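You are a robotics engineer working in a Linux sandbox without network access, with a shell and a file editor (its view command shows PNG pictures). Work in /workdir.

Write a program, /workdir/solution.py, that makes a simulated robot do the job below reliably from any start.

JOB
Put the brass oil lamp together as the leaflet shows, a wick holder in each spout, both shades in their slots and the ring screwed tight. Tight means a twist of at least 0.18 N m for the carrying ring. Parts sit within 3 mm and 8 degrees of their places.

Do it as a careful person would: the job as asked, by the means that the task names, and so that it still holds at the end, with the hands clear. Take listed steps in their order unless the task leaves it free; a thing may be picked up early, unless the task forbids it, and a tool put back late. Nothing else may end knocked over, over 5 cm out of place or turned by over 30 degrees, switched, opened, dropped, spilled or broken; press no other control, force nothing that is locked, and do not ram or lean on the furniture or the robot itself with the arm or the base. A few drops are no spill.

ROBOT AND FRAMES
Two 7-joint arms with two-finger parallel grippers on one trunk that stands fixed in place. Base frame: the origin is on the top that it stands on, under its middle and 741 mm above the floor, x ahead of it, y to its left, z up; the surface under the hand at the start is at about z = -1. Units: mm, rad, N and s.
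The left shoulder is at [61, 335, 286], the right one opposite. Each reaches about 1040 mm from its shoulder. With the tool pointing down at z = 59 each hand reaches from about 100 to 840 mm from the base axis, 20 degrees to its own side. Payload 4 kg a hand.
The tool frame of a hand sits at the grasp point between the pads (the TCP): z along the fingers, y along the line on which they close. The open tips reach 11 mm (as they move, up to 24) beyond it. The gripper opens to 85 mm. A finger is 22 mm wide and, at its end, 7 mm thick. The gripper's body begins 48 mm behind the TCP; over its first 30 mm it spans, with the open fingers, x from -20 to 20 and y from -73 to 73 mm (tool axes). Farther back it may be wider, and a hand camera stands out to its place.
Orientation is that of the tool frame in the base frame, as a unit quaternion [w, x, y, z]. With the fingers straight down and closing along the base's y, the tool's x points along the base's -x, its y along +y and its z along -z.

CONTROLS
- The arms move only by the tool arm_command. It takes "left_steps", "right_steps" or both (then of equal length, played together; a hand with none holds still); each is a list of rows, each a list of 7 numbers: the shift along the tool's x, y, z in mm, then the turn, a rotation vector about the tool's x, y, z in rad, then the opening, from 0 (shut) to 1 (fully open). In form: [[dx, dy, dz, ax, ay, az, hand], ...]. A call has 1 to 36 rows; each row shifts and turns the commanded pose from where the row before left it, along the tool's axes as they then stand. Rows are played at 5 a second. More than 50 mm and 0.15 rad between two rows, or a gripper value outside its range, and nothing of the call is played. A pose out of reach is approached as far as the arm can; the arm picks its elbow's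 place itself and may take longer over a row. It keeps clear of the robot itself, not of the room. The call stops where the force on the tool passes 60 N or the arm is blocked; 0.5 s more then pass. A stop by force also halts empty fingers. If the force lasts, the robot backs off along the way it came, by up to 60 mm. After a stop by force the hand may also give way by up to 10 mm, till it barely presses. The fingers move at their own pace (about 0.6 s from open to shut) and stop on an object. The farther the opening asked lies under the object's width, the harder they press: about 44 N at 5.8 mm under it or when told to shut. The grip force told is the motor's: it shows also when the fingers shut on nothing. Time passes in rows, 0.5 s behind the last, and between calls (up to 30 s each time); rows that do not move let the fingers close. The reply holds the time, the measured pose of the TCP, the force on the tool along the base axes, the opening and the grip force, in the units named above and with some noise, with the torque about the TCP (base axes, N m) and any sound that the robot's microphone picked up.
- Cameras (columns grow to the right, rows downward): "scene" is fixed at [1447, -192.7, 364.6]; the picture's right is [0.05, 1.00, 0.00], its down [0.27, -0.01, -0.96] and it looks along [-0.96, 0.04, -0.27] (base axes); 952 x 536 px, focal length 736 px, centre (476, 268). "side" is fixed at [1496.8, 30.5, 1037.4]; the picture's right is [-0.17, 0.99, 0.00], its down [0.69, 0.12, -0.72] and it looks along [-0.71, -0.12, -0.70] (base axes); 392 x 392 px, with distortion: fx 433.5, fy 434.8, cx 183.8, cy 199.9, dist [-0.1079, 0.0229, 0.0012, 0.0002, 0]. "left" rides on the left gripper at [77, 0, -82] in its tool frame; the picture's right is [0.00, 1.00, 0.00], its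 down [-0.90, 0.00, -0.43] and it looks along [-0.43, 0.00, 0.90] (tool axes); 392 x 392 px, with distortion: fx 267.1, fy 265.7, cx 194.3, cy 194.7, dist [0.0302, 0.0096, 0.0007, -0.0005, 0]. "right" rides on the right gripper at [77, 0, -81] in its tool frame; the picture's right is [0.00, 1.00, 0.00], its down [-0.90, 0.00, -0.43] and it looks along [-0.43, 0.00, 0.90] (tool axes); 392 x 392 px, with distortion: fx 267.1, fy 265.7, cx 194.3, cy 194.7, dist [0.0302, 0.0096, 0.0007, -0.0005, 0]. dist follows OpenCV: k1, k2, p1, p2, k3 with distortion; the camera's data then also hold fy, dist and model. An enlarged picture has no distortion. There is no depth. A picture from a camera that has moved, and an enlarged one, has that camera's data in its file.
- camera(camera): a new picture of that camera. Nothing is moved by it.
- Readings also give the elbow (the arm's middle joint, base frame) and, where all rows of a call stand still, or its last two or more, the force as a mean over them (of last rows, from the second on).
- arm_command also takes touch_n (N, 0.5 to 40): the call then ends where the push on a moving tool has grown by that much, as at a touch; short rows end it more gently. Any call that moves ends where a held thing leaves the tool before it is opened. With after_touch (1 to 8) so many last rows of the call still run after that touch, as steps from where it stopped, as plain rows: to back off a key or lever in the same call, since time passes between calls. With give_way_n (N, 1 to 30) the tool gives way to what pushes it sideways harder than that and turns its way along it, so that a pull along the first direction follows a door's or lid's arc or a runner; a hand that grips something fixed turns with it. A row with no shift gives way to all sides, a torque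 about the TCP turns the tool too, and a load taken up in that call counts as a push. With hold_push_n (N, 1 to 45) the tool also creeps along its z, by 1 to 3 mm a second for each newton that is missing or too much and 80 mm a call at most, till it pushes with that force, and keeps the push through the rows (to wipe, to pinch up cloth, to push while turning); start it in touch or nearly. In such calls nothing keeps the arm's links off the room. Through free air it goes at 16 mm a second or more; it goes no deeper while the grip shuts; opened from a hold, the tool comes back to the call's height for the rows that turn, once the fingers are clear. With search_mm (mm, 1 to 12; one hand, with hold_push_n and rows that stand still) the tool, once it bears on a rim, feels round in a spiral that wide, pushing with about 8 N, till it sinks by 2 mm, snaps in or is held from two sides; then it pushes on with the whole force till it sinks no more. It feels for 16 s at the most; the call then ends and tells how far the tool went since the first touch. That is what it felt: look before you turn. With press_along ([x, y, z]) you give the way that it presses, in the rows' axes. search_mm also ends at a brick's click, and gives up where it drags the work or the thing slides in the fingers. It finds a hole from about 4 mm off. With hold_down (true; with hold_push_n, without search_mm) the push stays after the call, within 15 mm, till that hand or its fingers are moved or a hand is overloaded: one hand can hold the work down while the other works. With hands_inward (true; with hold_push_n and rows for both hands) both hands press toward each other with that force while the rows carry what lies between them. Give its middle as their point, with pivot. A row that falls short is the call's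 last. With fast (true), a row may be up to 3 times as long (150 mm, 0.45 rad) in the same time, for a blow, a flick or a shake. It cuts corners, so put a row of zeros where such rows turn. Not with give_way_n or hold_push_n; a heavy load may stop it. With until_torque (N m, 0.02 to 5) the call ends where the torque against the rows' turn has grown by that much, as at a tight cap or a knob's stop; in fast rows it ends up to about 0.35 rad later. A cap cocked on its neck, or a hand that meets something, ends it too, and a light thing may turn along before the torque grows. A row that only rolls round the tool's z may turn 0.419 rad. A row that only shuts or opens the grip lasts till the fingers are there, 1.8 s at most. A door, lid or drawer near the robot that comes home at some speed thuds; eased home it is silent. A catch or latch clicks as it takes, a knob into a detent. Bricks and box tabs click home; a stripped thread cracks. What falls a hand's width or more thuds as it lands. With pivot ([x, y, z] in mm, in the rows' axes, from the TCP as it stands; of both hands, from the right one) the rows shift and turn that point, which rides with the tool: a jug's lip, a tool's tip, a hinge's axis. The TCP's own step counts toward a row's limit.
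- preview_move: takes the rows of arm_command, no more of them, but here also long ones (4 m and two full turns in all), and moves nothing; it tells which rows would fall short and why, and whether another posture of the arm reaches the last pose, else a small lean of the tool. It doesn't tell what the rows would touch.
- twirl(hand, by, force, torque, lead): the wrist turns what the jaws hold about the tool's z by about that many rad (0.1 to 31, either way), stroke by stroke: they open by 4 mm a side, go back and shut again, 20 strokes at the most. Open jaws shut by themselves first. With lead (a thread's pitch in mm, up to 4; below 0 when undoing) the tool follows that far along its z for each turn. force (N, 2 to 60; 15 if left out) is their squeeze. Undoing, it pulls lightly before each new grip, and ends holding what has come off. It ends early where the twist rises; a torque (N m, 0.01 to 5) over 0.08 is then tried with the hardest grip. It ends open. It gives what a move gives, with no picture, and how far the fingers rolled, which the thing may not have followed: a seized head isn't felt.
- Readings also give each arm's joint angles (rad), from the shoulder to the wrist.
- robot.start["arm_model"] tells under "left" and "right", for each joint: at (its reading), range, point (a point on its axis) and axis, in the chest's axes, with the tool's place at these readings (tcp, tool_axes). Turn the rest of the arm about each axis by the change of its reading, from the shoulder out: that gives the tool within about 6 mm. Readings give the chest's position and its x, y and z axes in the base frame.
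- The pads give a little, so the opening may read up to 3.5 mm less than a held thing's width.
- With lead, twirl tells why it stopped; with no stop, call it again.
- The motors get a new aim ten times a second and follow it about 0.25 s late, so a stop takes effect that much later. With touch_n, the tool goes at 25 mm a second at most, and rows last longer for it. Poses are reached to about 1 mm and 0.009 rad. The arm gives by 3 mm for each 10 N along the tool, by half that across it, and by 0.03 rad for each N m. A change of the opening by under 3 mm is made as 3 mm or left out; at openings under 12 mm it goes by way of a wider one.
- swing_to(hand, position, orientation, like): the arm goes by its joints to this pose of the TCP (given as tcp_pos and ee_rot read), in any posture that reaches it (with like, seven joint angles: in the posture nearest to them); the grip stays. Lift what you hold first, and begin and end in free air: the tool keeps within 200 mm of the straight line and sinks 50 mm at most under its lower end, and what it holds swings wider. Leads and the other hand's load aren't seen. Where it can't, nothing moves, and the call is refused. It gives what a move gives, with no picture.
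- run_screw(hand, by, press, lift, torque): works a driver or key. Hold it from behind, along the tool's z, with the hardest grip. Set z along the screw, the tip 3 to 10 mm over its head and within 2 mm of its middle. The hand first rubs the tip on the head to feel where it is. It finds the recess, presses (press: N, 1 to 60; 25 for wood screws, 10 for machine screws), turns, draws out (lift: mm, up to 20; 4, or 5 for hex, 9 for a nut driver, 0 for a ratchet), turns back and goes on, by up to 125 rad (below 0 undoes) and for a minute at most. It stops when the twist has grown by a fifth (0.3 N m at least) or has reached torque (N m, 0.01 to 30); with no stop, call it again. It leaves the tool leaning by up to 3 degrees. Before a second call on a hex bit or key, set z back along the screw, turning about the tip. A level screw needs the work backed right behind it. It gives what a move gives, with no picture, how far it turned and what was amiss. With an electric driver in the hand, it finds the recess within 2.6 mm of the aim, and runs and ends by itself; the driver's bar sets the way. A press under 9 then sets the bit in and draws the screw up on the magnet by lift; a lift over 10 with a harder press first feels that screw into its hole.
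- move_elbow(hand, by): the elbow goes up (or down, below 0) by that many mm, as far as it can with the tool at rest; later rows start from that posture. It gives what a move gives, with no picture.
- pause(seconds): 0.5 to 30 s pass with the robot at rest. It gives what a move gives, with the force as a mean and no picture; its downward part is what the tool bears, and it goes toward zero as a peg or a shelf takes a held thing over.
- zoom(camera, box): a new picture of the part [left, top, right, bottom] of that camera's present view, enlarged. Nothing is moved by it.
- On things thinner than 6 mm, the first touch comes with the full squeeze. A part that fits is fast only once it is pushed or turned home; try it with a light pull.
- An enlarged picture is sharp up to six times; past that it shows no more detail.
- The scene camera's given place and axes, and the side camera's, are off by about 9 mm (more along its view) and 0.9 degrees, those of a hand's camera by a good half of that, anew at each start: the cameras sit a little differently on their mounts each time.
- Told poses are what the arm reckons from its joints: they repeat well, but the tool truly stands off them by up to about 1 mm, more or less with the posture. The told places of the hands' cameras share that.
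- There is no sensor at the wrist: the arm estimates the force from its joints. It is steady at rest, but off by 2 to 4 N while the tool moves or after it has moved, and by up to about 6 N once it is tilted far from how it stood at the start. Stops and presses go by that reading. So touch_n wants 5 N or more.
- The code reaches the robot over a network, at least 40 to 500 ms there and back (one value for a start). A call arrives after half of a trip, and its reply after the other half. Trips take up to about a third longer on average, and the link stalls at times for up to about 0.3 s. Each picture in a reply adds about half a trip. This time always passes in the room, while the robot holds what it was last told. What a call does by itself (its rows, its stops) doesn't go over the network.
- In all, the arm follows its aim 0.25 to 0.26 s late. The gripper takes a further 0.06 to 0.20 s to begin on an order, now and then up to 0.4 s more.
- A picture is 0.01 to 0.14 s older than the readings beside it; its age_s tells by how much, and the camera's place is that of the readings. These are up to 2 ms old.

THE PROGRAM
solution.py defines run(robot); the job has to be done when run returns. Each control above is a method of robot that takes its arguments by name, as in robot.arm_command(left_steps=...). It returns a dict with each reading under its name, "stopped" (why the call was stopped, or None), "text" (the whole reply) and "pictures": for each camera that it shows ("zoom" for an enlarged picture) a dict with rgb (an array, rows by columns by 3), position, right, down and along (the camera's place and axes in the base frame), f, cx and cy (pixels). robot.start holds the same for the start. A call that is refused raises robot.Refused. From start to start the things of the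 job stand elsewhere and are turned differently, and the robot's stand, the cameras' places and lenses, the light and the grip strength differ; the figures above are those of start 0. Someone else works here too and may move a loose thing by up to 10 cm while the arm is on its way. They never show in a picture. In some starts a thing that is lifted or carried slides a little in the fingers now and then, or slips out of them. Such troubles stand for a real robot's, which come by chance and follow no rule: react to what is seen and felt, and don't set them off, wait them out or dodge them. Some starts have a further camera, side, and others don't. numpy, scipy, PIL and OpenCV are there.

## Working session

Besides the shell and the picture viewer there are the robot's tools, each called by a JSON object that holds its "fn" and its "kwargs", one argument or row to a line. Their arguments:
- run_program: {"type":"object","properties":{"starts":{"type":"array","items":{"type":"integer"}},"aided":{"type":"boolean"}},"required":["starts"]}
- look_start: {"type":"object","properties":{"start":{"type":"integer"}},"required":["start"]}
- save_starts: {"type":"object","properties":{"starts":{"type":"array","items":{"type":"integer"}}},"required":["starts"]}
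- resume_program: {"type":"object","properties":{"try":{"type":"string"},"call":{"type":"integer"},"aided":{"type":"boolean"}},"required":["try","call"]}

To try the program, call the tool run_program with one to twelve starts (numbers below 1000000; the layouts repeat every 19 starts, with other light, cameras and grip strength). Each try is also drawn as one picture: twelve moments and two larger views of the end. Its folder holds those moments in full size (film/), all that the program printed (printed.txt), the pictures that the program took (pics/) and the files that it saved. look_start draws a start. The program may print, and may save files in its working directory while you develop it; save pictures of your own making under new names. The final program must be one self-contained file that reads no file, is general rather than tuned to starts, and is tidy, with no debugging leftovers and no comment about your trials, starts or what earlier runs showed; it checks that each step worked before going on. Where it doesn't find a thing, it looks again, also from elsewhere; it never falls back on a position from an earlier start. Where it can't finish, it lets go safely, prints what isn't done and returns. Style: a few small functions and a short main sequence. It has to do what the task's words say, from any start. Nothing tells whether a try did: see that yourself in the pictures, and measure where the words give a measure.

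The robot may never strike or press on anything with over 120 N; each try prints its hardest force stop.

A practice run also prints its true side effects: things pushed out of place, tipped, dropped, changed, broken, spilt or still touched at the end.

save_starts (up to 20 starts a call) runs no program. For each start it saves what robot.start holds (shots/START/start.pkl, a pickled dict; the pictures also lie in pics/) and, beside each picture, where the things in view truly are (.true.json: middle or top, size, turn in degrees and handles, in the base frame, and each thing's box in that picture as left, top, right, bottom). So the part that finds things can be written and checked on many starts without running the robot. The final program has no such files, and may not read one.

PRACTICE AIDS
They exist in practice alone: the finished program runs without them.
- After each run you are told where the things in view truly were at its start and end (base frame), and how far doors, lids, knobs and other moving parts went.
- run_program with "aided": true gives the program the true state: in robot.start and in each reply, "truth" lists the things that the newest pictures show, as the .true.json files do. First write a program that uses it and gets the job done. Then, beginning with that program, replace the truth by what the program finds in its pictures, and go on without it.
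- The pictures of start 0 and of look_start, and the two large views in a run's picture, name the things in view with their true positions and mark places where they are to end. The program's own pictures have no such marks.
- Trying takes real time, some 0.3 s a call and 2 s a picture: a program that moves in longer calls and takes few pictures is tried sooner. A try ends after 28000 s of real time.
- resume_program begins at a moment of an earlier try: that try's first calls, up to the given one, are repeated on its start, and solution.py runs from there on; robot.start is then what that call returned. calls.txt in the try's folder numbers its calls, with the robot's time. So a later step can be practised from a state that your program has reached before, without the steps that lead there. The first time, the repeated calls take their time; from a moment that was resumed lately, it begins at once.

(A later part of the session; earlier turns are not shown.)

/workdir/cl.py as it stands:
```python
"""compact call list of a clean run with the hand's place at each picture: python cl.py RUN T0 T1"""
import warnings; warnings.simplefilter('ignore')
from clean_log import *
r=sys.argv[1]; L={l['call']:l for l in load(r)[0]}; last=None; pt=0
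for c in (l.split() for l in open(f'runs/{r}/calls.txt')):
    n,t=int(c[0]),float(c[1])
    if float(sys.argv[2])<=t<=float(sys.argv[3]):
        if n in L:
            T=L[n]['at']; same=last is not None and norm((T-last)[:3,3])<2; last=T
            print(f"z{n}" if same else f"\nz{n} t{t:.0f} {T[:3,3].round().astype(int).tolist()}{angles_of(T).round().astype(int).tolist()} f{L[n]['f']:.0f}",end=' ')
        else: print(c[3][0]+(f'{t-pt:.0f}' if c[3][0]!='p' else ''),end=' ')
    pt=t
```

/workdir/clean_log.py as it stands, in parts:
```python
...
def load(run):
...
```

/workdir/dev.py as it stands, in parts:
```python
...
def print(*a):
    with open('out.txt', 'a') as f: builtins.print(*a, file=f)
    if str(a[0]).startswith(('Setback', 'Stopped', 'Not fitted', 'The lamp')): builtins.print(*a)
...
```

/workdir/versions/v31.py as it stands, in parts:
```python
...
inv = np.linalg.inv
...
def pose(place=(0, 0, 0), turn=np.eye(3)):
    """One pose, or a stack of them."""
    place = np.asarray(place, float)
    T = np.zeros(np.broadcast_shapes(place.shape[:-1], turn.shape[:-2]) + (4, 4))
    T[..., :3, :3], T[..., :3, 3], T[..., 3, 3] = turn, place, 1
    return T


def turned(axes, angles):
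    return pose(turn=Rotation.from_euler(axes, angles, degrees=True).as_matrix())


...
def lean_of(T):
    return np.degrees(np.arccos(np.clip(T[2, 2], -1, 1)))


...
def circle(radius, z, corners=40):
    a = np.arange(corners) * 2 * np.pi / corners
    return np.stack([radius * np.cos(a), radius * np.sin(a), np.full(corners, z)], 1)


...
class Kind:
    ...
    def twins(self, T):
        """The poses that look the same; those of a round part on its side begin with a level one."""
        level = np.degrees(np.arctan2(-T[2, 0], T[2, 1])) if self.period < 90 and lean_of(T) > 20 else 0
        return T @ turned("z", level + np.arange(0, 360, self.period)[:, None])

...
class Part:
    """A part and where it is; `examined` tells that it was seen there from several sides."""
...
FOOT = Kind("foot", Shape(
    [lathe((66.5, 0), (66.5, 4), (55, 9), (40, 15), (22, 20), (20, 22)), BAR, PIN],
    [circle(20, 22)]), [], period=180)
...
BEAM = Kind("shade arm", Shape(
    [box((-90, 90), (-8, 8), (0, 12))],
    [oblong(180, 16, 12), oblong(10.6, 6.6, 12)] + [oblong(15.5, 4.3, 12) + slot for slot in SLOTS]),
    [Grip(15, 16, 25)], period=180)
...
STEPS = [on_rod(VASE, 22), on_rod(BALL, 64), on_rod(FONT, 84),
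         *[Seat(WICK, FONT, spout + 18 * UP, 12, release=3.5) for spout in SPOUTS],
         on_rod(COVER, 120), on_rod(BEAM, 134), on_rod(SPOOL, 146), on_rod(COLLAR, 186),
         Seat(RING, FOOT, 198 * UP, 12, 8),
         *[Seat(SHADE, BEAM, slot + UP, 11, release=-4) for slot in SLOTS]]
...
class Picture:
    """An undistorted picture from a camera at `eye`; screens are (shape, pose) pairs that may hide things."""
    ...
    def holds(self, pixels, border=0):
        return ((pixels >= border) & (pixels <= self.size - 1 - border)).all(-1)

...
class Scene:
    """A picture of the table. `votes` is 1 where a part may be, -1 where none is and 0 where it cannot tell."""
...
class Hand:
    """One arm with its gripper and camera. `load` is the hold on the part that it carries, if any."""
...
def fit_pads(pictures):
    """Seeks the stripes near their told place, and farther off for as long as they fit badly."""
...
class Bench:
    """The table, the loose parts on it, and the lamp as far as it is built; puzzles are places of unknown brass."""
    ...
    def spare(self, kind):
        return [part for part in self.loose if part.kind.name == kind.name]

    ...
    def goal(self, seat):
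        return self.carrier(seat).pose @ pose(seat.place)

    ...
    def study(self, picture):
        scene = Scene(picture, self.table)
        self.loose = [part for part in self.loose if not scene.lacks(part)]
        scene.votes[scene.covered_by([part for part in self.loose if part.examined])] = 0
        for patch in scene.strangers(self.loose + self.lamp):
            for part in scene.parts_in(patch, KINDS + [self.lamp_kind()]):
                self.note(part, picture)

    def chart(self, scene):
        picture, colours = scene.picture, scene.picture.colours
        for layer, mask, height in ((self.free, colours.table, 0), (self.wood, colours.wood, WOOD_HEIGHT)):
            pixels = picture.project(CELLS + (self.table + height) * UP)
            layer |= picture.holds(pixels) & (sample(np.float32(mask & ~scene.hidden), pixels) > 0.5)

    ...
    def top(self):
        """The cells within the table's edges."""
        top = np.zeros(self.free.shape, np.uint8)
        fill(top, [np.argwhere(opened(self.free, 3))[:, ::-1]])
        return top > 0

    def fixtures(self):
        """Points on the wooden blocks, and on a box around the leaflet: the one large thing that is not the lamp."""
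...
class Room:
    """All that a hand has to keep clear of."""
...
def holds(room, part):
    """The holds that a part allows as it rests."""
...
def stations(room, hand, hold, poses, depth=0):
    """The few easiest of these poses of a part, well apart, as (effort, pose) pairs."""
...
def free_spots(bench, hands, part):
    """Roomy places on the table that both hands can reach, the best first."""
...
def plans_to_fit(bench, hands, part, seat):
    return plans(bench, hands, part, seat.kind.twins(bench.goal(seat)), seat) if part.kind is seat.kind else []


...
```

View /workdir/runs/056_start181/film.png

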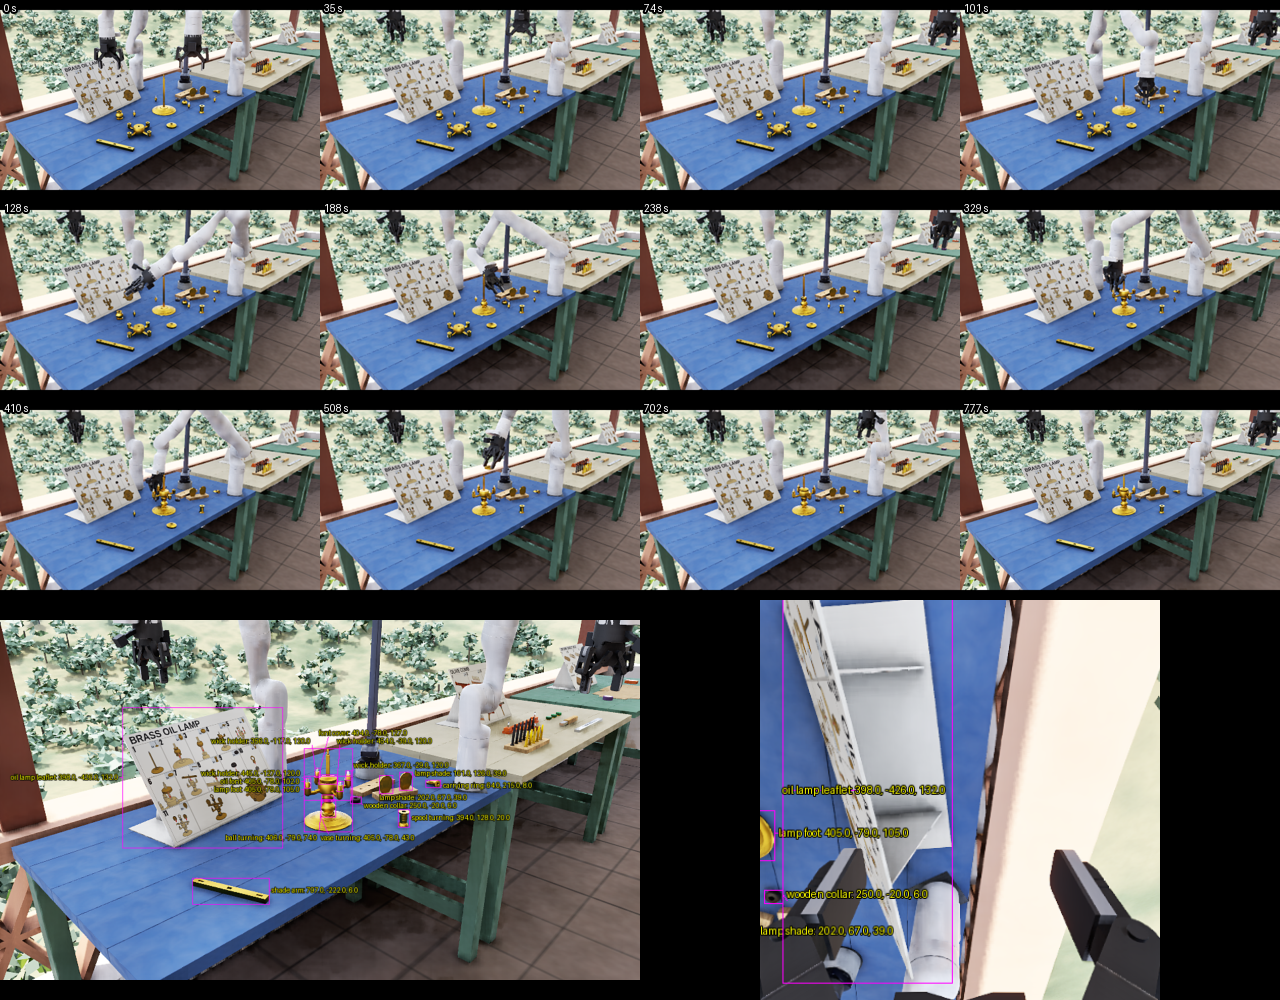

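View /workdir/runs/056_start178/film.png

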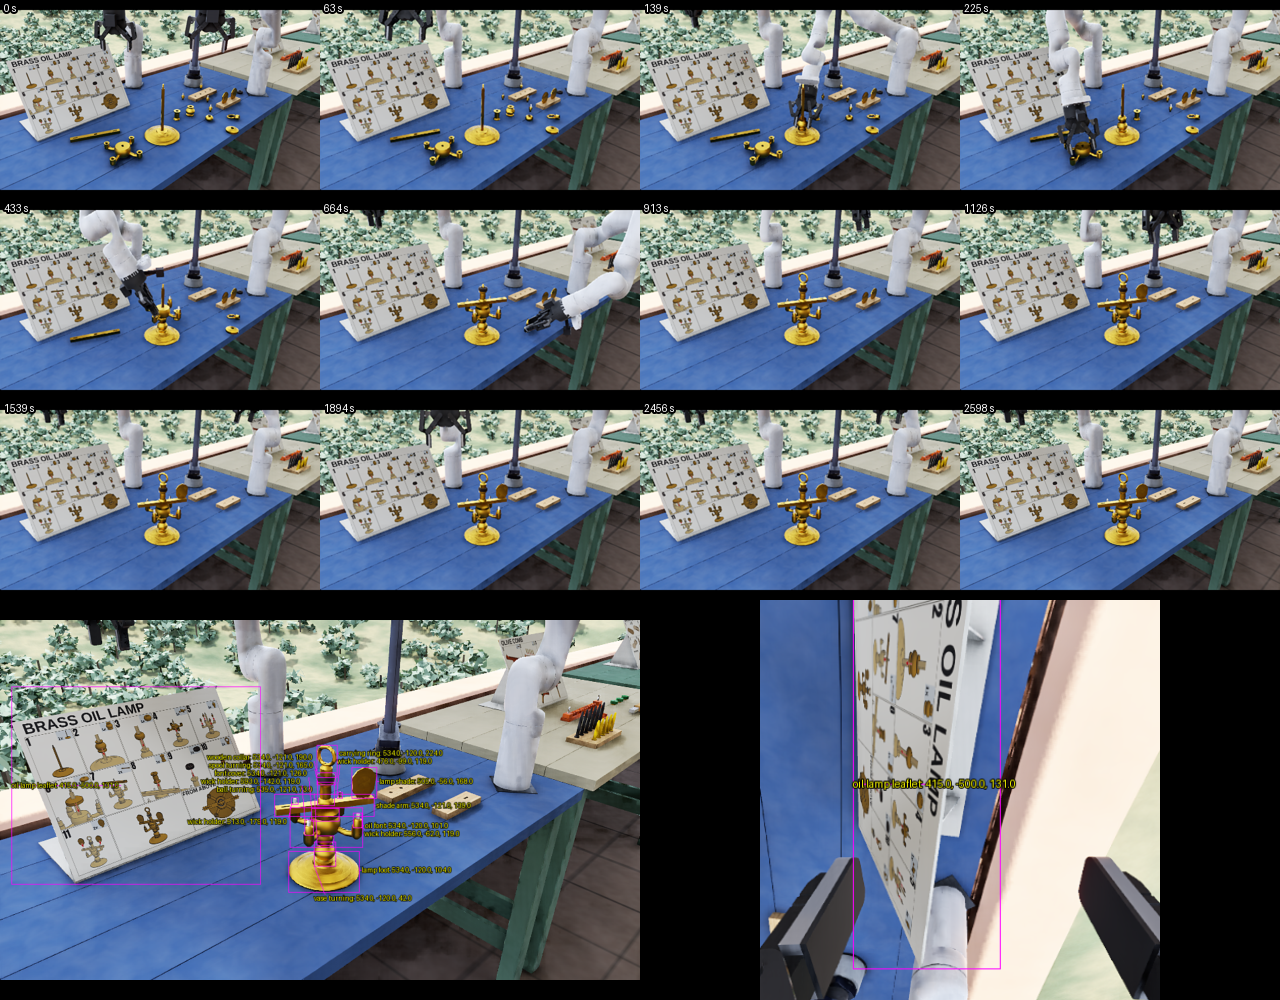

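```bash
cd /workdir && sed -n 345,420p src/4_bench.py; grep -n "^def set_out" -A22 src/5_job.py; grep -n "^def run" -A45 src/5_job.py; grep -n "^BEAM" -A4 src/1*.py; sed -n 140,214p src/4_bench.py; head -40 mock.py; ls shots | tr '\n' ' '
```

```text
    """Ways to stand a part upright on one of the spots; one that is on its edge is leaned past its balance."""
    turn = pose()
    if part.is_on_edge():
        facing = np.degrees(np.arctan2(part.pose[0, 1], part.pose[1, 1]))
        turn = turned("zx", [facing, 25 if part.kind is SHADE else 52]) @ part.pose
    elif part.kind is SHADE:
        return []
    return [plan for spot in spots for plan in plans(bench, hands, part, resting_poses(bench, part.kind, turn, spot))]


def plans_to_fit(bench, hands, part, seat):
    return plans(bench, hands, part, seat.kind.twins(bench.goal(seat)), seat) if part.kind is seat.kind else []


def plans_to_lay(bench, hands, part, spots, seat):
    """Ways to lay a part down anew, such that it is easy to fit or to stand up from there."""
    rated = []
    for spot in spots:
        for T in resting_poses(bench, part.kind, turned("x", part.kind.leans[1]), spot)[::2]:
            laid = Part(part.kind, T)
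            onward = plans_to_fit(bench, hands, laid, seat) + plans_to_stand(bench, hands, laid, [spot])
            rated.append((min((plan.cost for plan in onward), default=50), T))
    return [plan for cost, T in sorted(rated, key=first)[:20]
            for plan in plans(bench, hands, part, part.kind.twins(T), surcharge=cost - min(map(first, rated)))]


def choices(bench, hands, seat):
    """Lists of plans that help to fill a seat, the most direct first."""
    spare = bench.spare(seat.kind)
    for part in spare:
        yield plans_to_fit(bench, hands, part, seat)
    neighbours = [(norm(part.middle - spare[0].middle) - part.kind.shape.radius, part)
                  for part in bench.loose if part not in spare]
    for part in spare + [part for distance, part in sorted(neighbours, key=first) if distance < 70]:
        spots = free_spots(bench, hands, part)
        yield plans_to_stand(bench, hands, part, spots)
        if not part.is_upright() and len(part.kind.leans) > 1:
            yield plans_to_lay(bench, hands, part, spots, seat)
195:def set_out(bench, hands, options):
196-    """Brings a hand before the part by the easiest of the plans that works, and gives that plan, if any."""
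197-    options = sorted(options, key=lambda plan: plan.cost)
198-    for _ in range(min(len(options), 30)):
199-        plan = options.pop(0)
200-        hand = plan.hand
201-        park(bench, hands[hand is hands[0]])
202-        if plan.seat and plan.part.kind is RING:  # screwing needs the posture that the arm has at rest
203-            park(bench, hand)
204-        way = way_in(bench, plan)
205-        if not way and not hand.is_parked():
206-            park(bench, hand)
207-            way = way_in(bench, plan)
208-        if way:
209-            bench.failed_grasps.append(plan.grasp)
210-            hand.opening = plan.hold.width + JAW_PLAY
211-            hand.follow(way)
212-            return plan
213-        options.sort(key=lambda other: other.hand is hand and angle_between(other.grasp, plan.grasp) < 14)
214-    return None
215-
216-
217-def is_holding(hand):
575:def run(robot):
576-    hands, bench = [Hand(robot, "left"), Hand(robot, "right")], Bench()
577-    try:
578-        prepare(bench, hands)
579-        assemble(bench, hands)
580-        for hand in hands:
581-            park(bench, hand)
582-    except Setback as setback:
583-        print(f"Stopped: {setback}.")
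584-    undone = ", ".join(seat.kind.name for seat in bench.open_seats)
585-    print(f"Not fitted: {undone}." if undone else "The lamp is put together.")
268:BEAM = Kind("shade arm", Shape(
269-    [box((-90, 90), (-8, 8), (0, 12))],
270-    [oblong(180, 16, 12), oblong(10.6, 6.6, 12)] + [oblong(15.5, 4.3, 12) + slot for slot in SLOTS]),
271-    [Grip(15, 16, 25)], period=180)
272:BEAM_ON_EDGE = Kind(BEAM.name, Shape([box((-90, 90), (-6, 6), (0, 16))], [oblong(180, 12, 16)]),
273-                    [Grip(16, 12, 0, bite=5)], period=180)
274-SPOOL = Kind("spool", Shape(
275-    [lathe((14, 0), (13.5, 4), (9, 7)), lathe((9, 7), (10, 20), (9, 33)), lathe((9, 33), (13.5, 36), (14, 40))],
276-    [circle(14, 40), circle(BORE, 40), circle(14, 0)[::-1], circle(BORE, 0)[::-1]]), [Grip(38, 28, 20)], (0, 90))
    near = local[(y < y1) & (x > x0) & (x < x1) & (z > z0) & (z < z1), None]
    outside = np.maximum(np.maximum(low + rounding - near, near - high + rounding), 0)
    return (np.sqrt(np.einsum("pbk,pbk->pb", outside, outside)) - rounding.T).min(initial=30)


@dataclass(eq=False)
class Hold:
    """A hand's hold on a part; `tool` is the tool's pose in the part's frame."""
    kind: Kind
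    tool: np.ndarray
    width: float
    cost: float = 0

    def is_on_shade_faces(self):
        return self.width == SHADE.grips[0].width


class Room:
    """All that a hand has to keep clear of."""

    def __init__(self, bench, without=None):
        parts = [apply(part.pose, part.kind.shape.skin(5)) for part in bench.loose + bench.lamp if part is not without]
        self.table, self.points = bench.table, np.vstack([bench.fixtures(), TRUNK.skin(10), *parts])
        self.tree = cKDTree(self.points)

    def clearance(self, hand, T, opening, load=None):
        boxes, upper_arm = hand_boxes(opening), np.linspace(hand.shoulder, hand.elbow_at(T), 11)
        arm = np.vstack([upper_arm[4:], np.linspace(upper_arm[-1], hand.wrist_at(T), 6)])
        gaps = [gap(boxes, T, self.points), lowest(boxes[2:], T) - self.table - 4,
                self.tree.query(arm, distance_upper_bound=90)[0].min() - 60]
        if load:
            shape, at = load.kind.shape, T @ inv(load.tool)
            gaps += [gap(shape.bounds, at, self.points), lowest(shape.bounds, at) - self.table,
                     norm(upper_arm - apply(at, shape.middle), axis=1).min() - shape.radius - 60]
        return min(gaps)

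    def effort(self, hand, T, opening, depth=0):
        """How hard it is to take or leave a part with the tool at T; infinite where it cannot be done."""
        if not LEAST_TILT < angles_of(T)[1] < MOST_TILT:
            return np.inf
        hover, lifted, _ = approach(T)
        stops = [T, shifted(T, (depth + 15) * UP), shifted(T, depth / 2 * UP), (hover + lifted) / 2, hover]
        total = max(hand.strain(stop) for stop in (stops[0], stops[1], hover))
        total += 4 * max(self.table - lowest(hand_boxes(opening), T), 0) + 10 * abs(T[2, 1])
        for stop in stops:
            if total < np.inf:
                clearance = self.clearance(hand, stop, opening)
                total += 6 / clearance if clearance > LEAST_GAP else np.inf
        return total

    def obstruction(self, eye, part):
        """How far other things reach into the cone of sight from the eye to a part."""
        shares = np.linspace(0.12, 0.9, 30)
        beside = self.tree.query(part.middle + shares[:, None] * (eye - part.middle))[0]
        return (min(part.kind.shape.radius, 30) * (1 - shares) + 3 - beside).max(initial=0)

    def routes(self, hand, start, end, opening, load=None, margin=ROUTE_GAP):
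        """Clear ways between two tool poses that go no higher than they have to, the plainest first."""
        shares = np.linspace(0, 1, 31)[:, None]
        angles = Rotation.from_matrix([start[:3, :3], end[:3, :3]]).as_euler("ZYX", degrees=True)
        headings = [hand.bearing_at(T) + hand.twist_at(T) for T in (start, end)]
        turn, ahead = headings[1] - headings[0], (end - start)[:3, 3] * [1, 1, 0]
        turn = wrapped(turn) if abs(wrapped(turn)) < 30 else turn
        aside = np.cross(UP, ahead) / max(norm(ahead), 1) * np.sin(np.pi * shares)
        at_start, at_end = (self.clearance(hand, T, opening, load) - 0.5 for T in (start, end))
        gaps = np.minimum(np.minimum(at_start + 80 * shares, at_end + 80 * shares[::-1]), margin)[:, 0]
        for bulge, swing in itertools.product((0, 100, -100, 200, -200), (turn, turn - np.copysign(360, turn))):
            if abs(swing) <= max(abs(turn), 270):
                turns = turned("ZYX", angles[0] + shares * [swing, *wrapped(angles[1] - angles[0])[1:]])
                way = pose(start[:3, 3] + shares * ahead + bulge * aside) @ turns
                way[1:, 2, 3] = min(start[2, 3], end[2, 3]) if load else np.linspace(start, end, 31)[1:, 2, 3]
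                way[-1] = end
                if self.lift_clear(hand, way, gaps, opening, load):
                    yield [*way[::3], end]

"""Crude offline robot for smoke tests: python mock.py START [events]; events like drop:3 move:2 (n-th grip)"""
import os,sys; os.environ['OPENBLAS_NUM_THREADS']='1'
import pickle,numpy as np,cv2
sys.path.insert(0,'/workdir'); os.chdir('/workdir')
from tr import truth
import solution as S
from solution import *
NAMES=dict(foot=FOOT,vase=VASE,ball=BALL,wick=WICK,cover=COVER,arm=BEAM,spool=SPOOL,collar=COLLAR,ring=RING)
BAR_TOP=oblong(9.8,5.8,191.5); RODM=Shape([np.vstack([BAR_TOP,BAR_TOP-50*UP]),PIN],ROD.rims)
class Mock:
    class Refused(Exception): pass
    def __init__(s,n,events=()):
        s.start=pickle.load(open(f'/workdir/shots/{n}/start.pkl','rb')); s.parts=[]; s.events=events; s.grips=0; s.t=0; s.turn=0
        tr=truth(n); s.table=[t for t in tr if 'foot' in t['name']][0]['centre'][2]-105
        for t in tr:
            k=FONT if t['name']=='oil font' else SHADE if t['name']=='lamp shade' else next((v for a,v in NAMES.items() if a in t['name'].split() and 'board' not in t['name']),None)
            if k: s.parts.append(Part(k,pose(t['centre'])@turned('z',t['yaw'])@turned('x',min(k.leans,key=lambda l:abs(l-t['tilt'])))).set_on(s.table))
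        s.T={};s.w={};s.mount={};s.held={}
        for h in('left','right'):
            H=Hand(s,h); s.T[h]=H.at; s.mount[h]=H.mount; s.w[h]=85; s.held[h]=None
        s.foot=next(p for p in s.parts if p.kind is FOOT)
    def reply(s,stopped=None,mz=0):
        s.t+=1; r=dict(t=s.t,stopped=stopped,text=stopped or '',pictures={})
        for h,T in s.T.items():
            r.update({h+'_tcp_pos':T[:3,3].tolist(),h+'_ee_rot':np.roll(Rotation.from_matrix(T[:3,:3]).as_quat(),1).tolist(),h+'_ft_force':[0,0,0],h+'_moment':[0,0,.4*(s.turn>1500 and s.held[h] is not None)],h+'_grip_width':s.w[h],h+'_grip_force':30,h+'_joint angles':[0]*7,h+'_elbow':[0,0,700]})
        return r
    def floor(s,p):
        d=norm((p.pose-s.foot.pose)[:2,3])
        z={WICK:102,SHADE:135}.get(p.kind)
        if z and 55<d<80: return s.table+z
        if d<4: return s.table+next(q.place[2] for q in STEPS if q.kind is p.kind)+4*(p.kind is RING and s.turn<100)
        return Part(p.kind,p.pose).set_on(s.table).pose[2,3]
    def put(s,h,T):
        s.T[h]=T
        if s.held[h]: s.held[h][0].pose=T@s.held[h][1]
    def arm_command(s,**k):
        h='left' if 'left_steps' in k else 'right'; assert len(k[h+'_steps'])<=36
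        for r in k[h+'_steps']:
            assert norm(r[:3])<=50 and norm(r[3:6])<=(.419 if not any(r[:5]) else .15) and 0<=r[6]<=1 and all(isinstance(x,(int,float)) for x in r),r
            s.put(h,s.T[h]@pose(r[:3],Rotation.from_rotvec(r[3:6]).as_matrix())); w=r[6]*85
0 1 10 1000 1001 1002 1003 1004 1005 1006 1007 1008 1009 1010 1011 1012 1013 1014 1015 1016 1017 1018 1019 1021 1022 1023 1024 1025 1026 1027 1028 1029 1030 1031 1032 1033 1034 1035 1036 1037 1038 1039 1040 1041 1043 1044 1045 1046 1047 1048 1049 1050 1051 1052 1053 1054 1055 1056 1057 1059 11 12 13 14 15 16 17 18 19 2 25 3 4 44 5 6 7 8 9 
```

```bash
cd /workdir && python cl.py 056_start181 560 780 | cut -c1-150 | awk 'NR<=45 || NR%4==0' | head -80; echo; python cl.py 056_start178 925 1030 | cut -c1-190 | head -80
```

```text
s3 p a2 
z417 t564 [342, -530, 381][-38, 10] f271 p a3 
z420 t568 [647, -423, 383][18, 28] f271 p a3 
z423 t572 [474, -218, 379][7, 25] f271 p a2 
z426 t575 [182, -189, 382][7, -8] f271 z427 z428 a2 z430 z431 z432 a2 z434 z435 z436 a2 z438 z439 z440 s4 p a4 
z444 t594 [426, 78, 380][29, 21] f271 z445 z446 z447 z448 p a2 
z451 t605 [241, 246, 381][21, -1] f271 z452 z453 z454 s5 p a2 
z458 t616 [294, -607, 381][-27, 16] f271 p a4 
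z461 t621 [693, -257, 384][25, 22] f271 p a2 
z464 t624 [483, -194, 380][6, 27] f271 p a2 
z467 t627 [170, -205, 384][-24, -8] f271 z468 z469 a2 z471 z472 a1 z474 z475 a1 z477 z478 s4 p a3 
z482 t642 [359, 192, 380][-15, 23] f271 z483 p a3 
z486 t647 [202, 265, 380][33, -5] f271 z487 z488 z489 z490 z491 z492 z493 z494 z495 z496 s4 p a1 
z500 t668 [296, -553, 381][-40, 19] f271 p a3 
z503 t672 [608, -239, 380][-10, 27] f271 p a2 
z506 t675 [493, -165, 381][13, 22] f271 p a2 
z509 t678 [184, -98, 382][25, -7] f271 z510 a2 z512 z513 a2 z515 z516 a2 z518 z519 s5 p a4 
z523 t694 [356, 148, 380][18, 23] f271 z524 z525 z526 p a2 
z529 t702 [169, 224, 379][55, -9] f271 z530 z531 z532 z533 s5 p a1 
z537 t710 [310, -631, 382][-16, 15] f271 z538 p a3 
z541 t714 [615, -411, 381][-10, 20] f271 z542 p a3 
z545 t719 [486, -237, 380][-29, 22] f271 p a2 
z548 t722 [203, -163, 382][13, -4] f271 z549 z550 a2 z552 z553 a2 z555 z556 a1 z558 z559 s5 p a4 
z563 t739 [372, 108, 378][-22, 19] f271 z564 z565 p a2 
z568 t745 [189, 267, 379][19, -9] f271 z569 z570 z571 z572 z573 z574 s5 p a1 
z578 t762 [340, -484, 381][-12, 14] f271 p a3 
z581 t765 [664, -356, 382][-3, 24] f271 z582 p a2 
z585 t769 [398, -203, 379][-24, 28] f271 p a2 
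z588 t772 [165, -219, 382][14, -8] f271 z589 s5 

p p p a3 p a2 p a1 
z718 t932 [254, 143, 137][138, 0] f437 p a2 p a3 a1 a3 p p a2 p a2 
z730 t947 [511, -65, 226][114, 0] f451 z731 p a1 a2 a1 a2 
z737 t953 [508, -57, 222][114, 0] f532 a1 p a2 
z741 t957 [508, -57, 297][114, 0] f720 p p a2 p a3 p a1 a2 
z750 t966 [663, -124, 361][19, 15] f1062 p p a3 p a1 a1 
z757 t972 [505, 5, 361][37, 15] f996 p p a3 p a1 a1 
z764 t978 [417, -179, 361][23, 15] f905 p p a3 p a1 a1 
z771 t984 [614, -224, 360][11, 15] f1026 p p a3 p a1 a1 
z778 t991 [616, -21, 361][29, 15] f1048 p p a3 p a1 a1 p p a3 p a1 a1 a1 
z792 t1003 [505, -249, 361][10, 15] f271 z793 p p a3 a1 
z798 t1008 [635, -249, 361][8, 15] f271 z799 p p a3 p a1 a1 
z806 t1013 [478, -123, 362][27, 14] f271 z807 p p a2 p a1 a1 
z814 t1019 [388, -305, 361][4, 15] f271 z815 z816 z817 p p p a3 p a2 p a1 p a1 p 
```

```bash
cd /workdir; sed -n 518,574p src/5_job.py; sed -n 66,125p src/5_job.py; sed -n 1,112p src/4_bench.py; python cl.py 056_start181 0 100 | cut -c1-170 | head -30; grep -E "^ *(40[5-9]|41[0-6])\b" runs/056_start181/calls.txt | cut -c1-200; cat pc.py; python pc.py 056_start178 300 718 730 731 737 741 750
```

```text
def recover(bench, hands):
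    """Frees the hand that was at work, takes it up and looks how things stand now."""
    for hand in hands:
        with contextlib.suppress(Setback):
            unload(bench, hand)
        with contextlib.suppress(Setback):
            rise(bench, hand)
            if not hand.load and not hand.is_parked():
                look_down(bench, hand)


def work_on(bench, hands, seat, afresh):
    """One attempt at a step, or a new look over the table; then a check of what may have fallen off the lamp."""
    if any(hand.load for hand in hands):
        raise Setback("a hand is not free")
    doubtful = []
    while bench.puzzles and not bench.spare(seat.kind):
        place = bench.puzzles.pop()
        if all(norm(place - other) > 30 for other in bench.puzzles + [part.middle for part in bench.loose]):
            examine(bench, hands, seat.kind, place)
    if afresh or not bench.spare(seat.kind):
        survey(bench, hands, scatter=1)
        doubtful = [seat] if bench.missing(seat.kind) and seat.kind is not RING else []
    else:
        advance(bench, hands, seat)
    if not bench.open_seats or any(hand.heard_fall for hand in hands):
        hands[0].heard_fall = hands[1].heard_fall = False
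        doubtful += [seat for seat in bench.fitted if seat.carrier is not FOOT]
    inspect(bench, min(hands, key=Hand.is_parked), doubtful)


def prepare(bench, hands):
    """Calibrates the cameras, finds the parts and measures the table."""
    for hand in hands:
        wake(hand)
    for scatter in (0, 1, 1):
        if not bench.knows_all():
            survey(bench, hands, scatter)
    if not bench.foot:
        raise Setback("the lamp's foot is nowhere to be seen")
    feel_table(bench, hands)


def assemble(bench, hands):
    """Works on the first step that is not done, until all are or one has failed too often."""
    attempts = collections.Counter()
    while bench.open_seats and attempts[bench.open_seats[0]] < 20:
        seat = bench.open_seats[0]
        attempts[seat] += 1
        try:
            work_on(bench, hands, seat, afresh=attempts[seat] % 4 == 0)
        except Setback as setback:
            print(f"Setback: {setback}.")
            recover(bench, hands)


def survey(bench, hands, scatter):
    """Looks over the whole table; with scatter, from other places than the last time."""
    for hand, other in (hands, hands[::-1]):
        park(bench, other)
        park(bench, hand)
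        hand.opening = FULL_OPENING
        for lookout in LOOKOUTS[hand.side]:
            x, y, heading, tilt = lookout + scatter * RANDOM.uniform(-1, 1, 4) * [50, 100, 30, 5]
            with contextlib.suppress(Setback):
                hand.move(shifted(attitude(heading, tilt), (x, y, SAFE_HEIGHT)))
                bench.look_around(hand)


def feel_table(bench, hands):
    """Measures the table's height by a light touch on a free spot; a large correction is checked on another one."""
    spots = free_spots(bench, hands, Part(BALL, bench.foot.pose))
    for (other, hand), spot in itertools.product((hands, hands[::-1]), spots):
        above = shifted(attitude(0, 0), spot + (bench.table + tip_depth(0) + 14) * UP)
        with contextlib.suppress(Setback):
            park(bench, other)
            hand.set_opening(0)
            travel(bench, hand, above)
            hand.go(shifted(above, -28 * UP), stride=1, touch_n=7)
            error = hand.at[2, 3] - tip_depth(0) - bench.table
            bench.table += error
            bench.loose = [part.set_on(bench.table) for part in bench.loose]
            bench.move_lamp(pose(error * UP))
            hand.move(shifted(above, 56 * UP))
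            if abs(error) < 4:
                return


def viewpoints(bench, hand, place):
    """Takes the hand to one spot after another around a place, and yields at each; an empty hand opens wide."""
    for spot in circle(130, SAFE_HEIGHT - 20, 7)[[0, 2, 4, 6, 1, 3, 5]] + place * [1, 1, 0]:
        try:
            travel(bench, hand, shifted(attitude(hand.bearing_at(pose(spot)), 15), spot))
        except Setback:
            continue
        if not hand.load:
            hand.set_opening(FULL_OPENING)
        yield


def find_lamp(bench, hand):
    """Looks for the lamp around the place where it was."""
    place = bench.foot.middle
    for _ in itertools.islice(viewpoints(bench, hand, place), 4):
        bench.look_around(hand)
        if norm(bench.foot.middle - place) > 1:
            break


def look_down(bench, hand):
    """Looks at the table around the hand; from more than one side if a part is not to be seen."""
    place = hand.at[:3, 3]
    rise(bench, hand)
    hand.set_opening(FULL_OPENING)
    for _ in itertools.chain([None], itertools.islice(viewpoints(bench, hand, place), 3)):
        bench.look_around(hand)


# ---------------------------------------------------------------- what stands where

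CELL = 5
CELLS = np.mgrid[-300:1100:CELL, -950:550:CELL, 0:1].transpose(1, 2, 3, 0)[:, :, 0].astype(float)
LOOKOUTS = {"left": [(400, 100, 0, 20), (210, 190, 35, -5)],
            "right": [(330, -550, -40, 15), (650, -330, 0, 25), (450, -150, 0, 25), (210, -190, 0, -5)]}


class Bench:
    """The table, the loose parts on it, and the lamp as far as it is built; puzzles are places of unknown brass."""

    def __init__(self):
        self.table, self.loose, self.foot, self.fitted = -4.0, [], None, {}
        self.free, self.wood = np.zeros((2,) + CELLS.shape[:2], bool)
        self.failed_grasps, self.puzzles, self.bar_yaws = [], [], []

    @property
    def lamp(self):
        return [self.foot, *self.fitted.values()] if self.foot else []

    @property
    def open_seats(self):
        return [seat for seat in STEPS if seat not in self.fitted]

    def spare(self, kind):
        return [part for part in self.loose if part.kind.name == kind.name]

    def missing(self, kind):
        return kind.count - len(self.spare(kind)) - sum(part.kind is kind for part in self.lamp)

    def knows_all(self):
        return self.foot is not None and not any(map(self.missing, KINDS))

    def carrier(self, seat):
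        return next(part for part in self.lamp if part.kind is seat.carrier)

    def goal(self, seat):
        return self.carrier(seat).pose @ pose(seat.place)

    def lamp_kind(self):
        """The lamp as one thing to look for."""
        placed = [(part.kind.shape, inv(self.foot.pose) @ part.pose) for part in self.lamp] or [(FOOT.shape, pose())]
        shape = Shape([apply(T, piece) for shape, T in placed for piece in shape.pieces])
        return Kind("lamp", shape, [], period=180)

    def move_lamp(self, change):
        for part in self.lamp:
            part.pose = change @ part.pose

    def note(self, part, picture):
        """Takes in a part that was just seen, in place of what was believed before."""
        if part.kind in KINDS:
            self.loose = [old for old in self.loose if norm((old.middle - part.middle)[:2]) > 12] + [part]
            if self.missing(part.kind) < 0:
                self.loose.remove(self.spare(part.kind)[0])
        elif self.foot:
            period = max({FONT: 90, BEAM: 180}.get(piece.kind, 15) for piece in self.lamp)
            self.move_lamp(nearest_twin(part, self.foot.pose, period) @ inv(self.foot.pose))
        else:
            self.foot = Part(FOOT, Fit(FOOT.shape, part.pose, [picture], (2, 2, 4, 0.01, 0.01, 5)).pose)
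            self.table = self.foot.pose[2, 3]

    def study(self, picture):
        scene = Scene(picture, self.table)
        self.loose = [part for part in self.loose if not scene.lacks(part)]
        scene.votes[scene.covered_by([part for part in self.loose if part.examined])] = 0
        for patch in scene.strangers(self.loose + self.lamp):
            for part in scene.parts_in(patch, KINDS + [self.lamp_kind()]):
                self.note(part, picture)

    def chart(self, scene):
        picture, colours = scene.picture, scene.picture.colours
        for layer, mask, height in ((self.free, colours.table, 0), (self.wood, colours.wood, WOOD_HEIGHT)):
            pixels = picture.project(CELLS + (self.table + height) * UP)
            layer |= picture.holds(pixels) & (sample(np.float32(mask & ~scene.hidden), pixels) > 0.5)

    def look_around(self, hand):
        """Takes an overview from where the hand is, and a closer picture of all that is new in it."""
        scene = Scene(picture_past_load(hand), self.table)
        self.chart(scene)
        self.loose = [part for part in self.loose if not scene.lacks(part)]
        for patch in scene.strangers(self.loose + self.lamp):
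            place = scene.place_of(patch, self.table + 15)
            if scene.covered_by(self.loose + self.lamp)[patch].mean() < 0.95 and norm(place) < 1100:
                self.study(picture_past_load(hand, place, 125))
                unknown = patch & scene.picture.colours.brass & ~grown(scene.covered_by(self.loose + self.lamp), 2)
                places = [scene.place_of(rest, self.table + 15) for rest in patches(unknown, 90 * scene.scale ** 2)]
                self.puzzles += [place for place in places if self.is_in_sight(place, scene.picture.eye[:3, 3])]
        if self.knows_all():
            self.puzzles.clear()

    def is_in_sight(self, place, eye):
        """Whether a place is on the table, and the line of sight to it passes the leaflet by."""
        points, on_table = self.fixtures(), (norm((CELLS[self.top()] - place)[:, :2], axis=1) < 20).any()
        leaflet = cKDTree(points[points[:, 2] > self.table + WOOD_HEIGHT + 1])
        return on_table and leaflet.query(np.linspace(place, eye, 60))[0].min() > 20

    def top(self):
        """The cells within the table's edges."""
        top = np.zeros(self.free.shape, np.uint8)
        fill(top, [np.argwhere(opened(self.free, 3))[:, ::-1]])
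        return top > 0

    def fixtures(self):
        """Points on the wooden blocks, and on a box around the leaflet: the one large thing that is not the lamp."""
        taken = self.top() & ~self.free
        tall = large(opened(taken, 40 / CELL), 25000 / CELL ** 2)
        blocks = grown(opened(taken & self.wood, 1), 2) & taken
        wall = CELLS[tall & grown(~tall, 1)][::2]
        points = [CELLS[blocks] + WOOD_HEIGHT * UP, CELLS[::4, ::4][tall[::4, ::4]] + LEAFLET_HEIGHT * UP]
p a1 s8 
z4 t10 [380, 560, 380][30, 0] f553 z5 p a1 s9 
z9 t23 [377, -561, 381][-30, 0] f558 z10 p a3 
z13 t29 [398, 99, 379][0, 20] f271 z14 z15 z16 z17 z18 z19 z20 z21 z22 z23 p a2 
z26 t50 [210, 191, 380][35, -5] f271 z27 z28 z29 z30 z31 z32 z33 z34 z35 z36 z37 z38 s5 p a1 
z42 t75 [328, -550, 381][-40, 15] f271 z43 p a3 
z46 t81 [648, -332, 381][0, 25] f271 z47 z48 p a3 
z51 t88 [449, -152, 381][0, 25] f271 z52 p a2 
z55 t92 [210, -193, 383][0, -5] f271 z56 a3 p p a3 p 
405 550.1 s preview_move
406 552.2 s arm_command
407 552.5 s zoom
408 552.9 s zoom
409 554.7 s zoom
410 556.4 s zoom
411 556.8 s zoom
412 558.6 s zoom
413 559.0 s zoom
414 562.2 s swing_to
415 562.4 s preview_move
416 564.0 s arm_command
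"""pictures of a clean run by call number: python pc.py RUN SIZE CALL.."""
import sys,glob,cv2,numpy as np,json
r=sys.argv[1]; S=int(sys.argv[2])
z=[int(l.split()[0]) for l in open(f'runs/{r}/calls.txt') if l.split()[3] in('zoom',)]
fs=sorted(glob.glob(f'runs/{r}/pics/*zoom.png'),key=lambda f:int(f.split('/')[-1].split('_')[0]))
out=[]
for c in sys.argv[3:]:
    f=fs[z.index(int(c))]; im=cv2.resize(cv2.imread(f),(S,S),interpolation=cv2.INTER_AREA); d=json.load(open(f[:-3]+'json'))
    print(c,f.split('/')[-1],d['position'],d['f'])
    cv2.putText(im,c,(2,12),0,.45,(0,255,0)); out.append(im)
n=1280//S
while len(out)>n and len(out)%n: out.append(out[0]*0)
cv2.imwrite('/tmp/m.png',np.vstack([np.hstack(out[i:i+n]) for i in range(0,len(out),n)]))
718 772_zoom.png [194.7, 193.8, 217.8] 436.7
730 784_zoom.png [477.4, 6.0, 307.0] 451.2
731 785_zoom.png [477.4, 6.0, 307.1] 747.0
737 791_zoom.png [474.5, 14.5, 303.0] 531.6
741 795_zoom.png [474.2, 14.6, 377.9] 720.5
750 805_zoom.png [714.3, -104.6, 459.7] 1062.3
```

View /tmp/m.png

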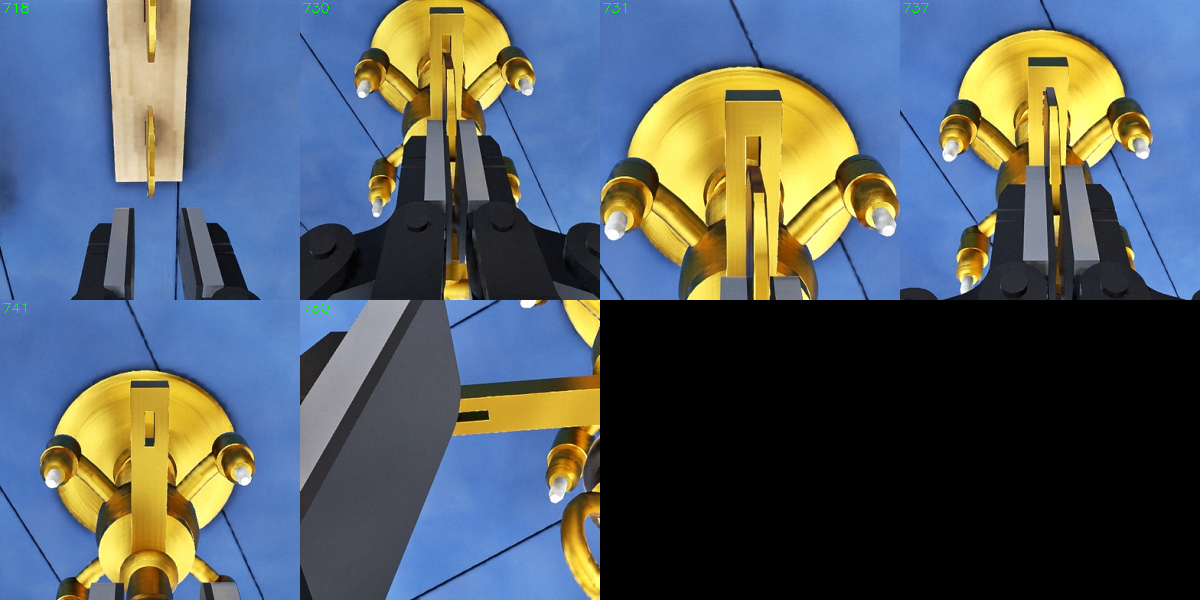

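```bash
cd /workdir && cat > r181.py <<'E'
import os; os.environ['OPENBLAS_NUM_THREADS']='1'
import sys, pickle, cv2, warnings, time
warnings.simplefilter('ignore')
import clean_log
from v31 import *
np.set_printoptions(precision=1, suppress=True)
L = {l['call']: l for l in clean_log.load('056_start181')[0]}
st = pickle.load(open('shots/1000/start.pkl', 'rb'))
class R: start = st
H = {s: Hand(R, s) for s in ('left', 'right')}
def raw(c): return dict(L[c], rgb=cv2.imread(L[c]['file'])[..., ::-1])
def eye(c): return pose(L[c]['position'], Rotation.from_matrix(np.array([L[c][k] for k in ('right', 'down', 'along')]).T).as_matrix())
fix = {}
for s, cs in (('left', (4, 5)), ('right', (9, 10))):
    f = fit_pads([Picture(raw(c), H[s].mount) for c in cs]); print(s, f.quality, f.pose[:3, 3])
    fix[s] = inv(H[s].mount) @ inv(f.pose) @ H[s].mount
def pic(c, s): return Picture(raw(c), eye(c) @ fix[s])
b = Bench(); b.table = 0
for c, s in [(13,'left'),(26,'left')] + [(c,'right') for c in (42,46,51,55)]: b.chart(Scene(pic(c, s), 0))
ims = []
def show():
    im = np.uint8(np.dstack([b.free*200, b.top()*100, b.wood*255]))
    P = b.fixtures(); P = P[P[:, 2] > 30]
    for p in P: im[int((p[0]+300)/5), int((p[1]+950)/5)] = (255, 255, 255)
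    cv2.circle(im, (int((-222+950)/5), int((797+300)/5)), 3, (0, 0, 255)); ims.append(cv2.resize(im, (392, 392)))
show()
for c in (47, 48):
    b.study(pic(c, 'right')); print(c, [(p.kind.name, p.kind is BEAM, p.middle, round(lean_of(p.pose))) for p in b.loose])
b.foot = Part(FOOT, pose((405, -79, 0)) @ turned('z', 84)); b.loose = b.spare(BEAM)
for seat in STEPS:
    if seat.kind is BEAM: break
    b.fitted[seat] = Part(seat.kind, b.goal(seat))
pickle.dump((b.free, b.wood, b.loose[0].pose), open('/tmp/b181.pkl', 'wb'))
part = b.loose[0]; room = Room(b, without=part)
for hold in holds(room, part):
    print(round(lean_of(hold.tool)), [(s, [round(e, 1) for e, _ in stations(room, h, hold, part.kind.twins(part.pose))], [round(e, 1) for e, _ in stations(room, h, hold, seat.kind.twins(b.goal(seat)), seat.depth)]) for s, h in H.items()])
print('fit', len(plans_to_fit(b, list(H.values()), part, seat)))
spots = free_spots(b, list(H.values()), part); print('spots', spots)
ims += [cv2.resize(cv2.imread(L[c]['file']), (392, 392)) for c in (46, 48)]
cv2.imwrite('/tmp/m.png', np.hstack(ims))
E
timeout 60 python r181.py; grep -n "^def slide_home" -A32 src/5_job.py; grep -n "^def line_up" -A36 src/5_job.py; grep -n "^def is_holding" -A12 src/5_job.py; grep -n "^def way_in" -A16 src/5_job.py; grep -E "^ *(73[0-9]|74[01])\b" runs/056_start178/calls.txt | cut -c1-200
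```

```text
left 0.9674247796336383 [ 1.3 -1.5  0.2]
right 0.9888285637399531 [-3.4  0.5  5.8]
47 [('shade arm', True, array([ 798.1, -221.9,    6.2]), 0)]
48 [('shade arm', True, array([ 798.1, -221.9,    6.2]), 0), ('vase', False, array([ 544. , -288.6,   20.2]), 0), ('wick holder', False, array([ 508.4, -219.5,   19.2]), 0)]
160 [('left', [], [np.float64(4.8), np.float64(5.4)]), ('right', [], [np.float64(4.6), np.float64(4.8)])]
170 [('left', [], []), ('right', [], [])]
180 [('left', [], []), ('right', [], [])]
170 [('left', [], []), ('right', [], [])]
165 [('left', [], []), ('right', [], [])]
160 [('left', [], [np.float64(4.4), np.float64(6.2)]), ('right', [], [np.float64(4.4), np.float64(5.4)])]
155 [('left', [], [np.float64(4.4), np.float64(7.2)]), ('right', [], [np.float64(4.6), np.float64(5.6)])]
150 [('left', [], [np.float64(4.2), np.float64(9.7)]), ('right', [], [np.float64(4.4), np.float64(5.6)])]
145 [('left', [], [np.float64(3.9)]), ('right', [], [np.float64(4.1), np.float64(5.6)])]
140 [('left', [], [np.float64(3.9)]), ('right', [], [np.float64(4.2), np.float64(5.9)])]
130 [('left', [], [np.float64(3.8)]), ('right', [], [np.float64(8.6)])]
120 [('left', [], [np.float64(4.2)]), ('right', [], [])]
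110 [('left', [], [np.float64(3.1)]), ('right', [], [])]
fit 0
spots [array([ 220., -150.,    0.]), array([ 720., -390.,    0.]), array([ 720., -470.,    0.]), array([ 700., -550.,    0.]), array([ 160., -190.,    0.])]
367:def slide_home(hand, seat, goal, spiral):
368-    """Lowers the part onto its seat, feeling for the way where it catches; tells whether it got there."""
369-    bottom = goal[2, 3]
370-    stages = [(bottom + max(seat.depth - 22, 7), 2), (bottom + 7, 5), (bottom + seat.release, 1.5)]
371-    for _ in range(5):
372-        all(lower(hand, height, stride) for height, stride in stages)
373-        if hand.load.is_on_shade_faces():
374-            track_shade(hand)
375-        caught_at = held_part(hand).pose[2, 3]
376-        if caught_at < bottom + seat.leeway or not is_holding(hand):
377-            return is_holding(hand)
378-        hand.stay(2, search_mm=spiral, hold_push_n=10, press_along=(-hand.at[2, :3]).tolist())
379-        if held_part(hand).pose[2, 3] > caught_at - 1.5:
380-            break
381-    return False
382-
383-
384-def straighten(bench, hand, seat, grasp):
385-    """Pinches a shade that leans in its slot, so that it stands upright."""
386-    hover, lifted, _ = approach(grasp)
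387-    for _ in range(3):
388-        found = pose_in_seat(bench, hand, seat)
389-        if found is None or lean_of(found) < 3:
390-            break
391-        hand.set_opening(28)
392-        hand.move(lifted, grasp, stride=10, touch_n=8)
393-        hand.set_opening(0)
394-        hand.go(shifted(hand.at, -3 * UP), stride=1, touch_n=6)
395-        hand.set_opening(28)
396-        hand.move(lifted, hover, stride=15)
397-
398-
399-def put_down(bench, hand, goal):
348:def line_up(bench, plan):
349-    """Brings the held part just above its seat, and gives the pose that it is to end in."""
350-    hand, seat = plan.hand, plan.seat
351-    goal = nearest_twin(Part(seat.kind, bench.goal(seat)), plan.goal)
352-    travel(bench, hand, peeking_pose(bench, hand, seat, goal))
353-    check_slide(bench, plan)
354-    look_in_hand(bench, hand)
355-    look_at_seat(bench, hand, seat)
356-    goal = nearest_twin(Part(seat.kind, bench.goal(seat)), held_part(hand).pose)
357-    hand.settle(shifted(goal, (seat.depth + 6) * UP) @ hand.load.tool)
358-    return goal
359-
360-
361-def lower(hand, height, stride):
362-    """Lowers the held part straight to a height; tells whether it got there without a touch."""
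363-    drop = held_part(hand).pose[2, 3] - height
364-    return drop < 0.5 or hand.go(shifted(hand.at, -drop * UP), stride=stride, touch_n=7)
365-
366-
367-def slide_home(hand, seat, goal, spiral):
368-    """Lowers the part onto its seat, feeling for the way where it catches; tells whether it got there."""
369-    bottom = goal[2, 3]
370-    stages = [(bottom + max(seat.depth - 22, 7), 2), (bottom + 7, 5), (bottom + seat.release, 1.5)]
371-    for _ in range(5):
372-        all(lower(hand, height, stride) for height, stride in stages)
373-        if hand.load.is_on_shade_faces():
374-            track_shade(hand)
375-        caught_at = held_part(hand).pose[2, 3]
376-        if caught_at < bottom + seat.leeway or not is_holding(hand):
377-            return is_holding(hand)
378-        hand.stay(2, search_mm=spiral, hold_push_n=10, press_along=(-hand.at[2, :3]).tolist())
379-        if held_part(hand).pose[2, 3] > caught_at - 1.5:
380-            break
381-    return False
382-
383-
384-def straighten(bench, hand, seat, grasp):
217:def is_holding(hand):
218-    return hand.load is not None and abs(hand.reading("grip_width") - hand.load.width) < min(3, hand.load.width / 2)
219-
220-
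221-def is_seen_in_hand(hand):
222-    picture, part = hand.picture(), held_part(hand)
223-    return best_of(Fit(*part.solid, [picture], (4, 1, 4, 2, 4, 2), hand.at[:3, :3]) for _ in range(8)).quality > 0.72
224-
225-
226-def check_slide(bench, plan):
227-    """Puts the shade arm back, by feel, if it has slid far along its length; the opening does not tell that."""
228-    hand, (hover, lifted, grasp) = plan.hand, approach(plan.grasp)
229-    if plan.part.kind is BEAM and is_holding(hand) and not is_seen_in_hand(hand):
182:def way_in(bench, plan):
183-    """The way to the part, if the arm can play that and all the rest of the plan."""
184-    hand, hold, opening = plan.hand, plan.hold, plan.hold.width + JAW_PLAY
185-    taking, leaving = approach(plan.grasp), approach(plan.goal @ hold.tool)
186-    above = shifted(leaving[2], (plan.seat.depth + 15 if plan.seat else 20) * UP)
187-    ways = itertools.islice(Room(bench).routes(hand, hand.at, taking[0], opening), 3)
188-    way = next((way for way in ways if hand.can_go(*way, *taking[1:])), None)
189-    carries = itertools.islice(Room(bench, plan.part).routes(hand, taking[0], above, hold.width, hold), 3)
190-    if way and any(hand.can_go(*way, taking[2], *carry, *leaving[::-1]) for carry in carries):
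191-        return way
192-    return None
193-
194-
195-def set_out(bench, hands, options):
196-    """Brings a hand before the part by the easiest of the plans that works, and gives that plan, if any."""
197-    options = sorted(options, key=lambda plan: plan.cost)
198-    for _ in range(min(len(options), 30)):
730 947.0 s zoom
731 947.2 s zoom
732 947.8 s preview_move
733 948.9 s arm_command
734 950.5 s arm_command
735 951.3 s arm_command
736 952.8 s arm_command
737 952.9 s zoom
738 954.2 s arm_command
739 954.6 s preview_move
740 956.6 s arm_command
741 956.7 s zoom
```

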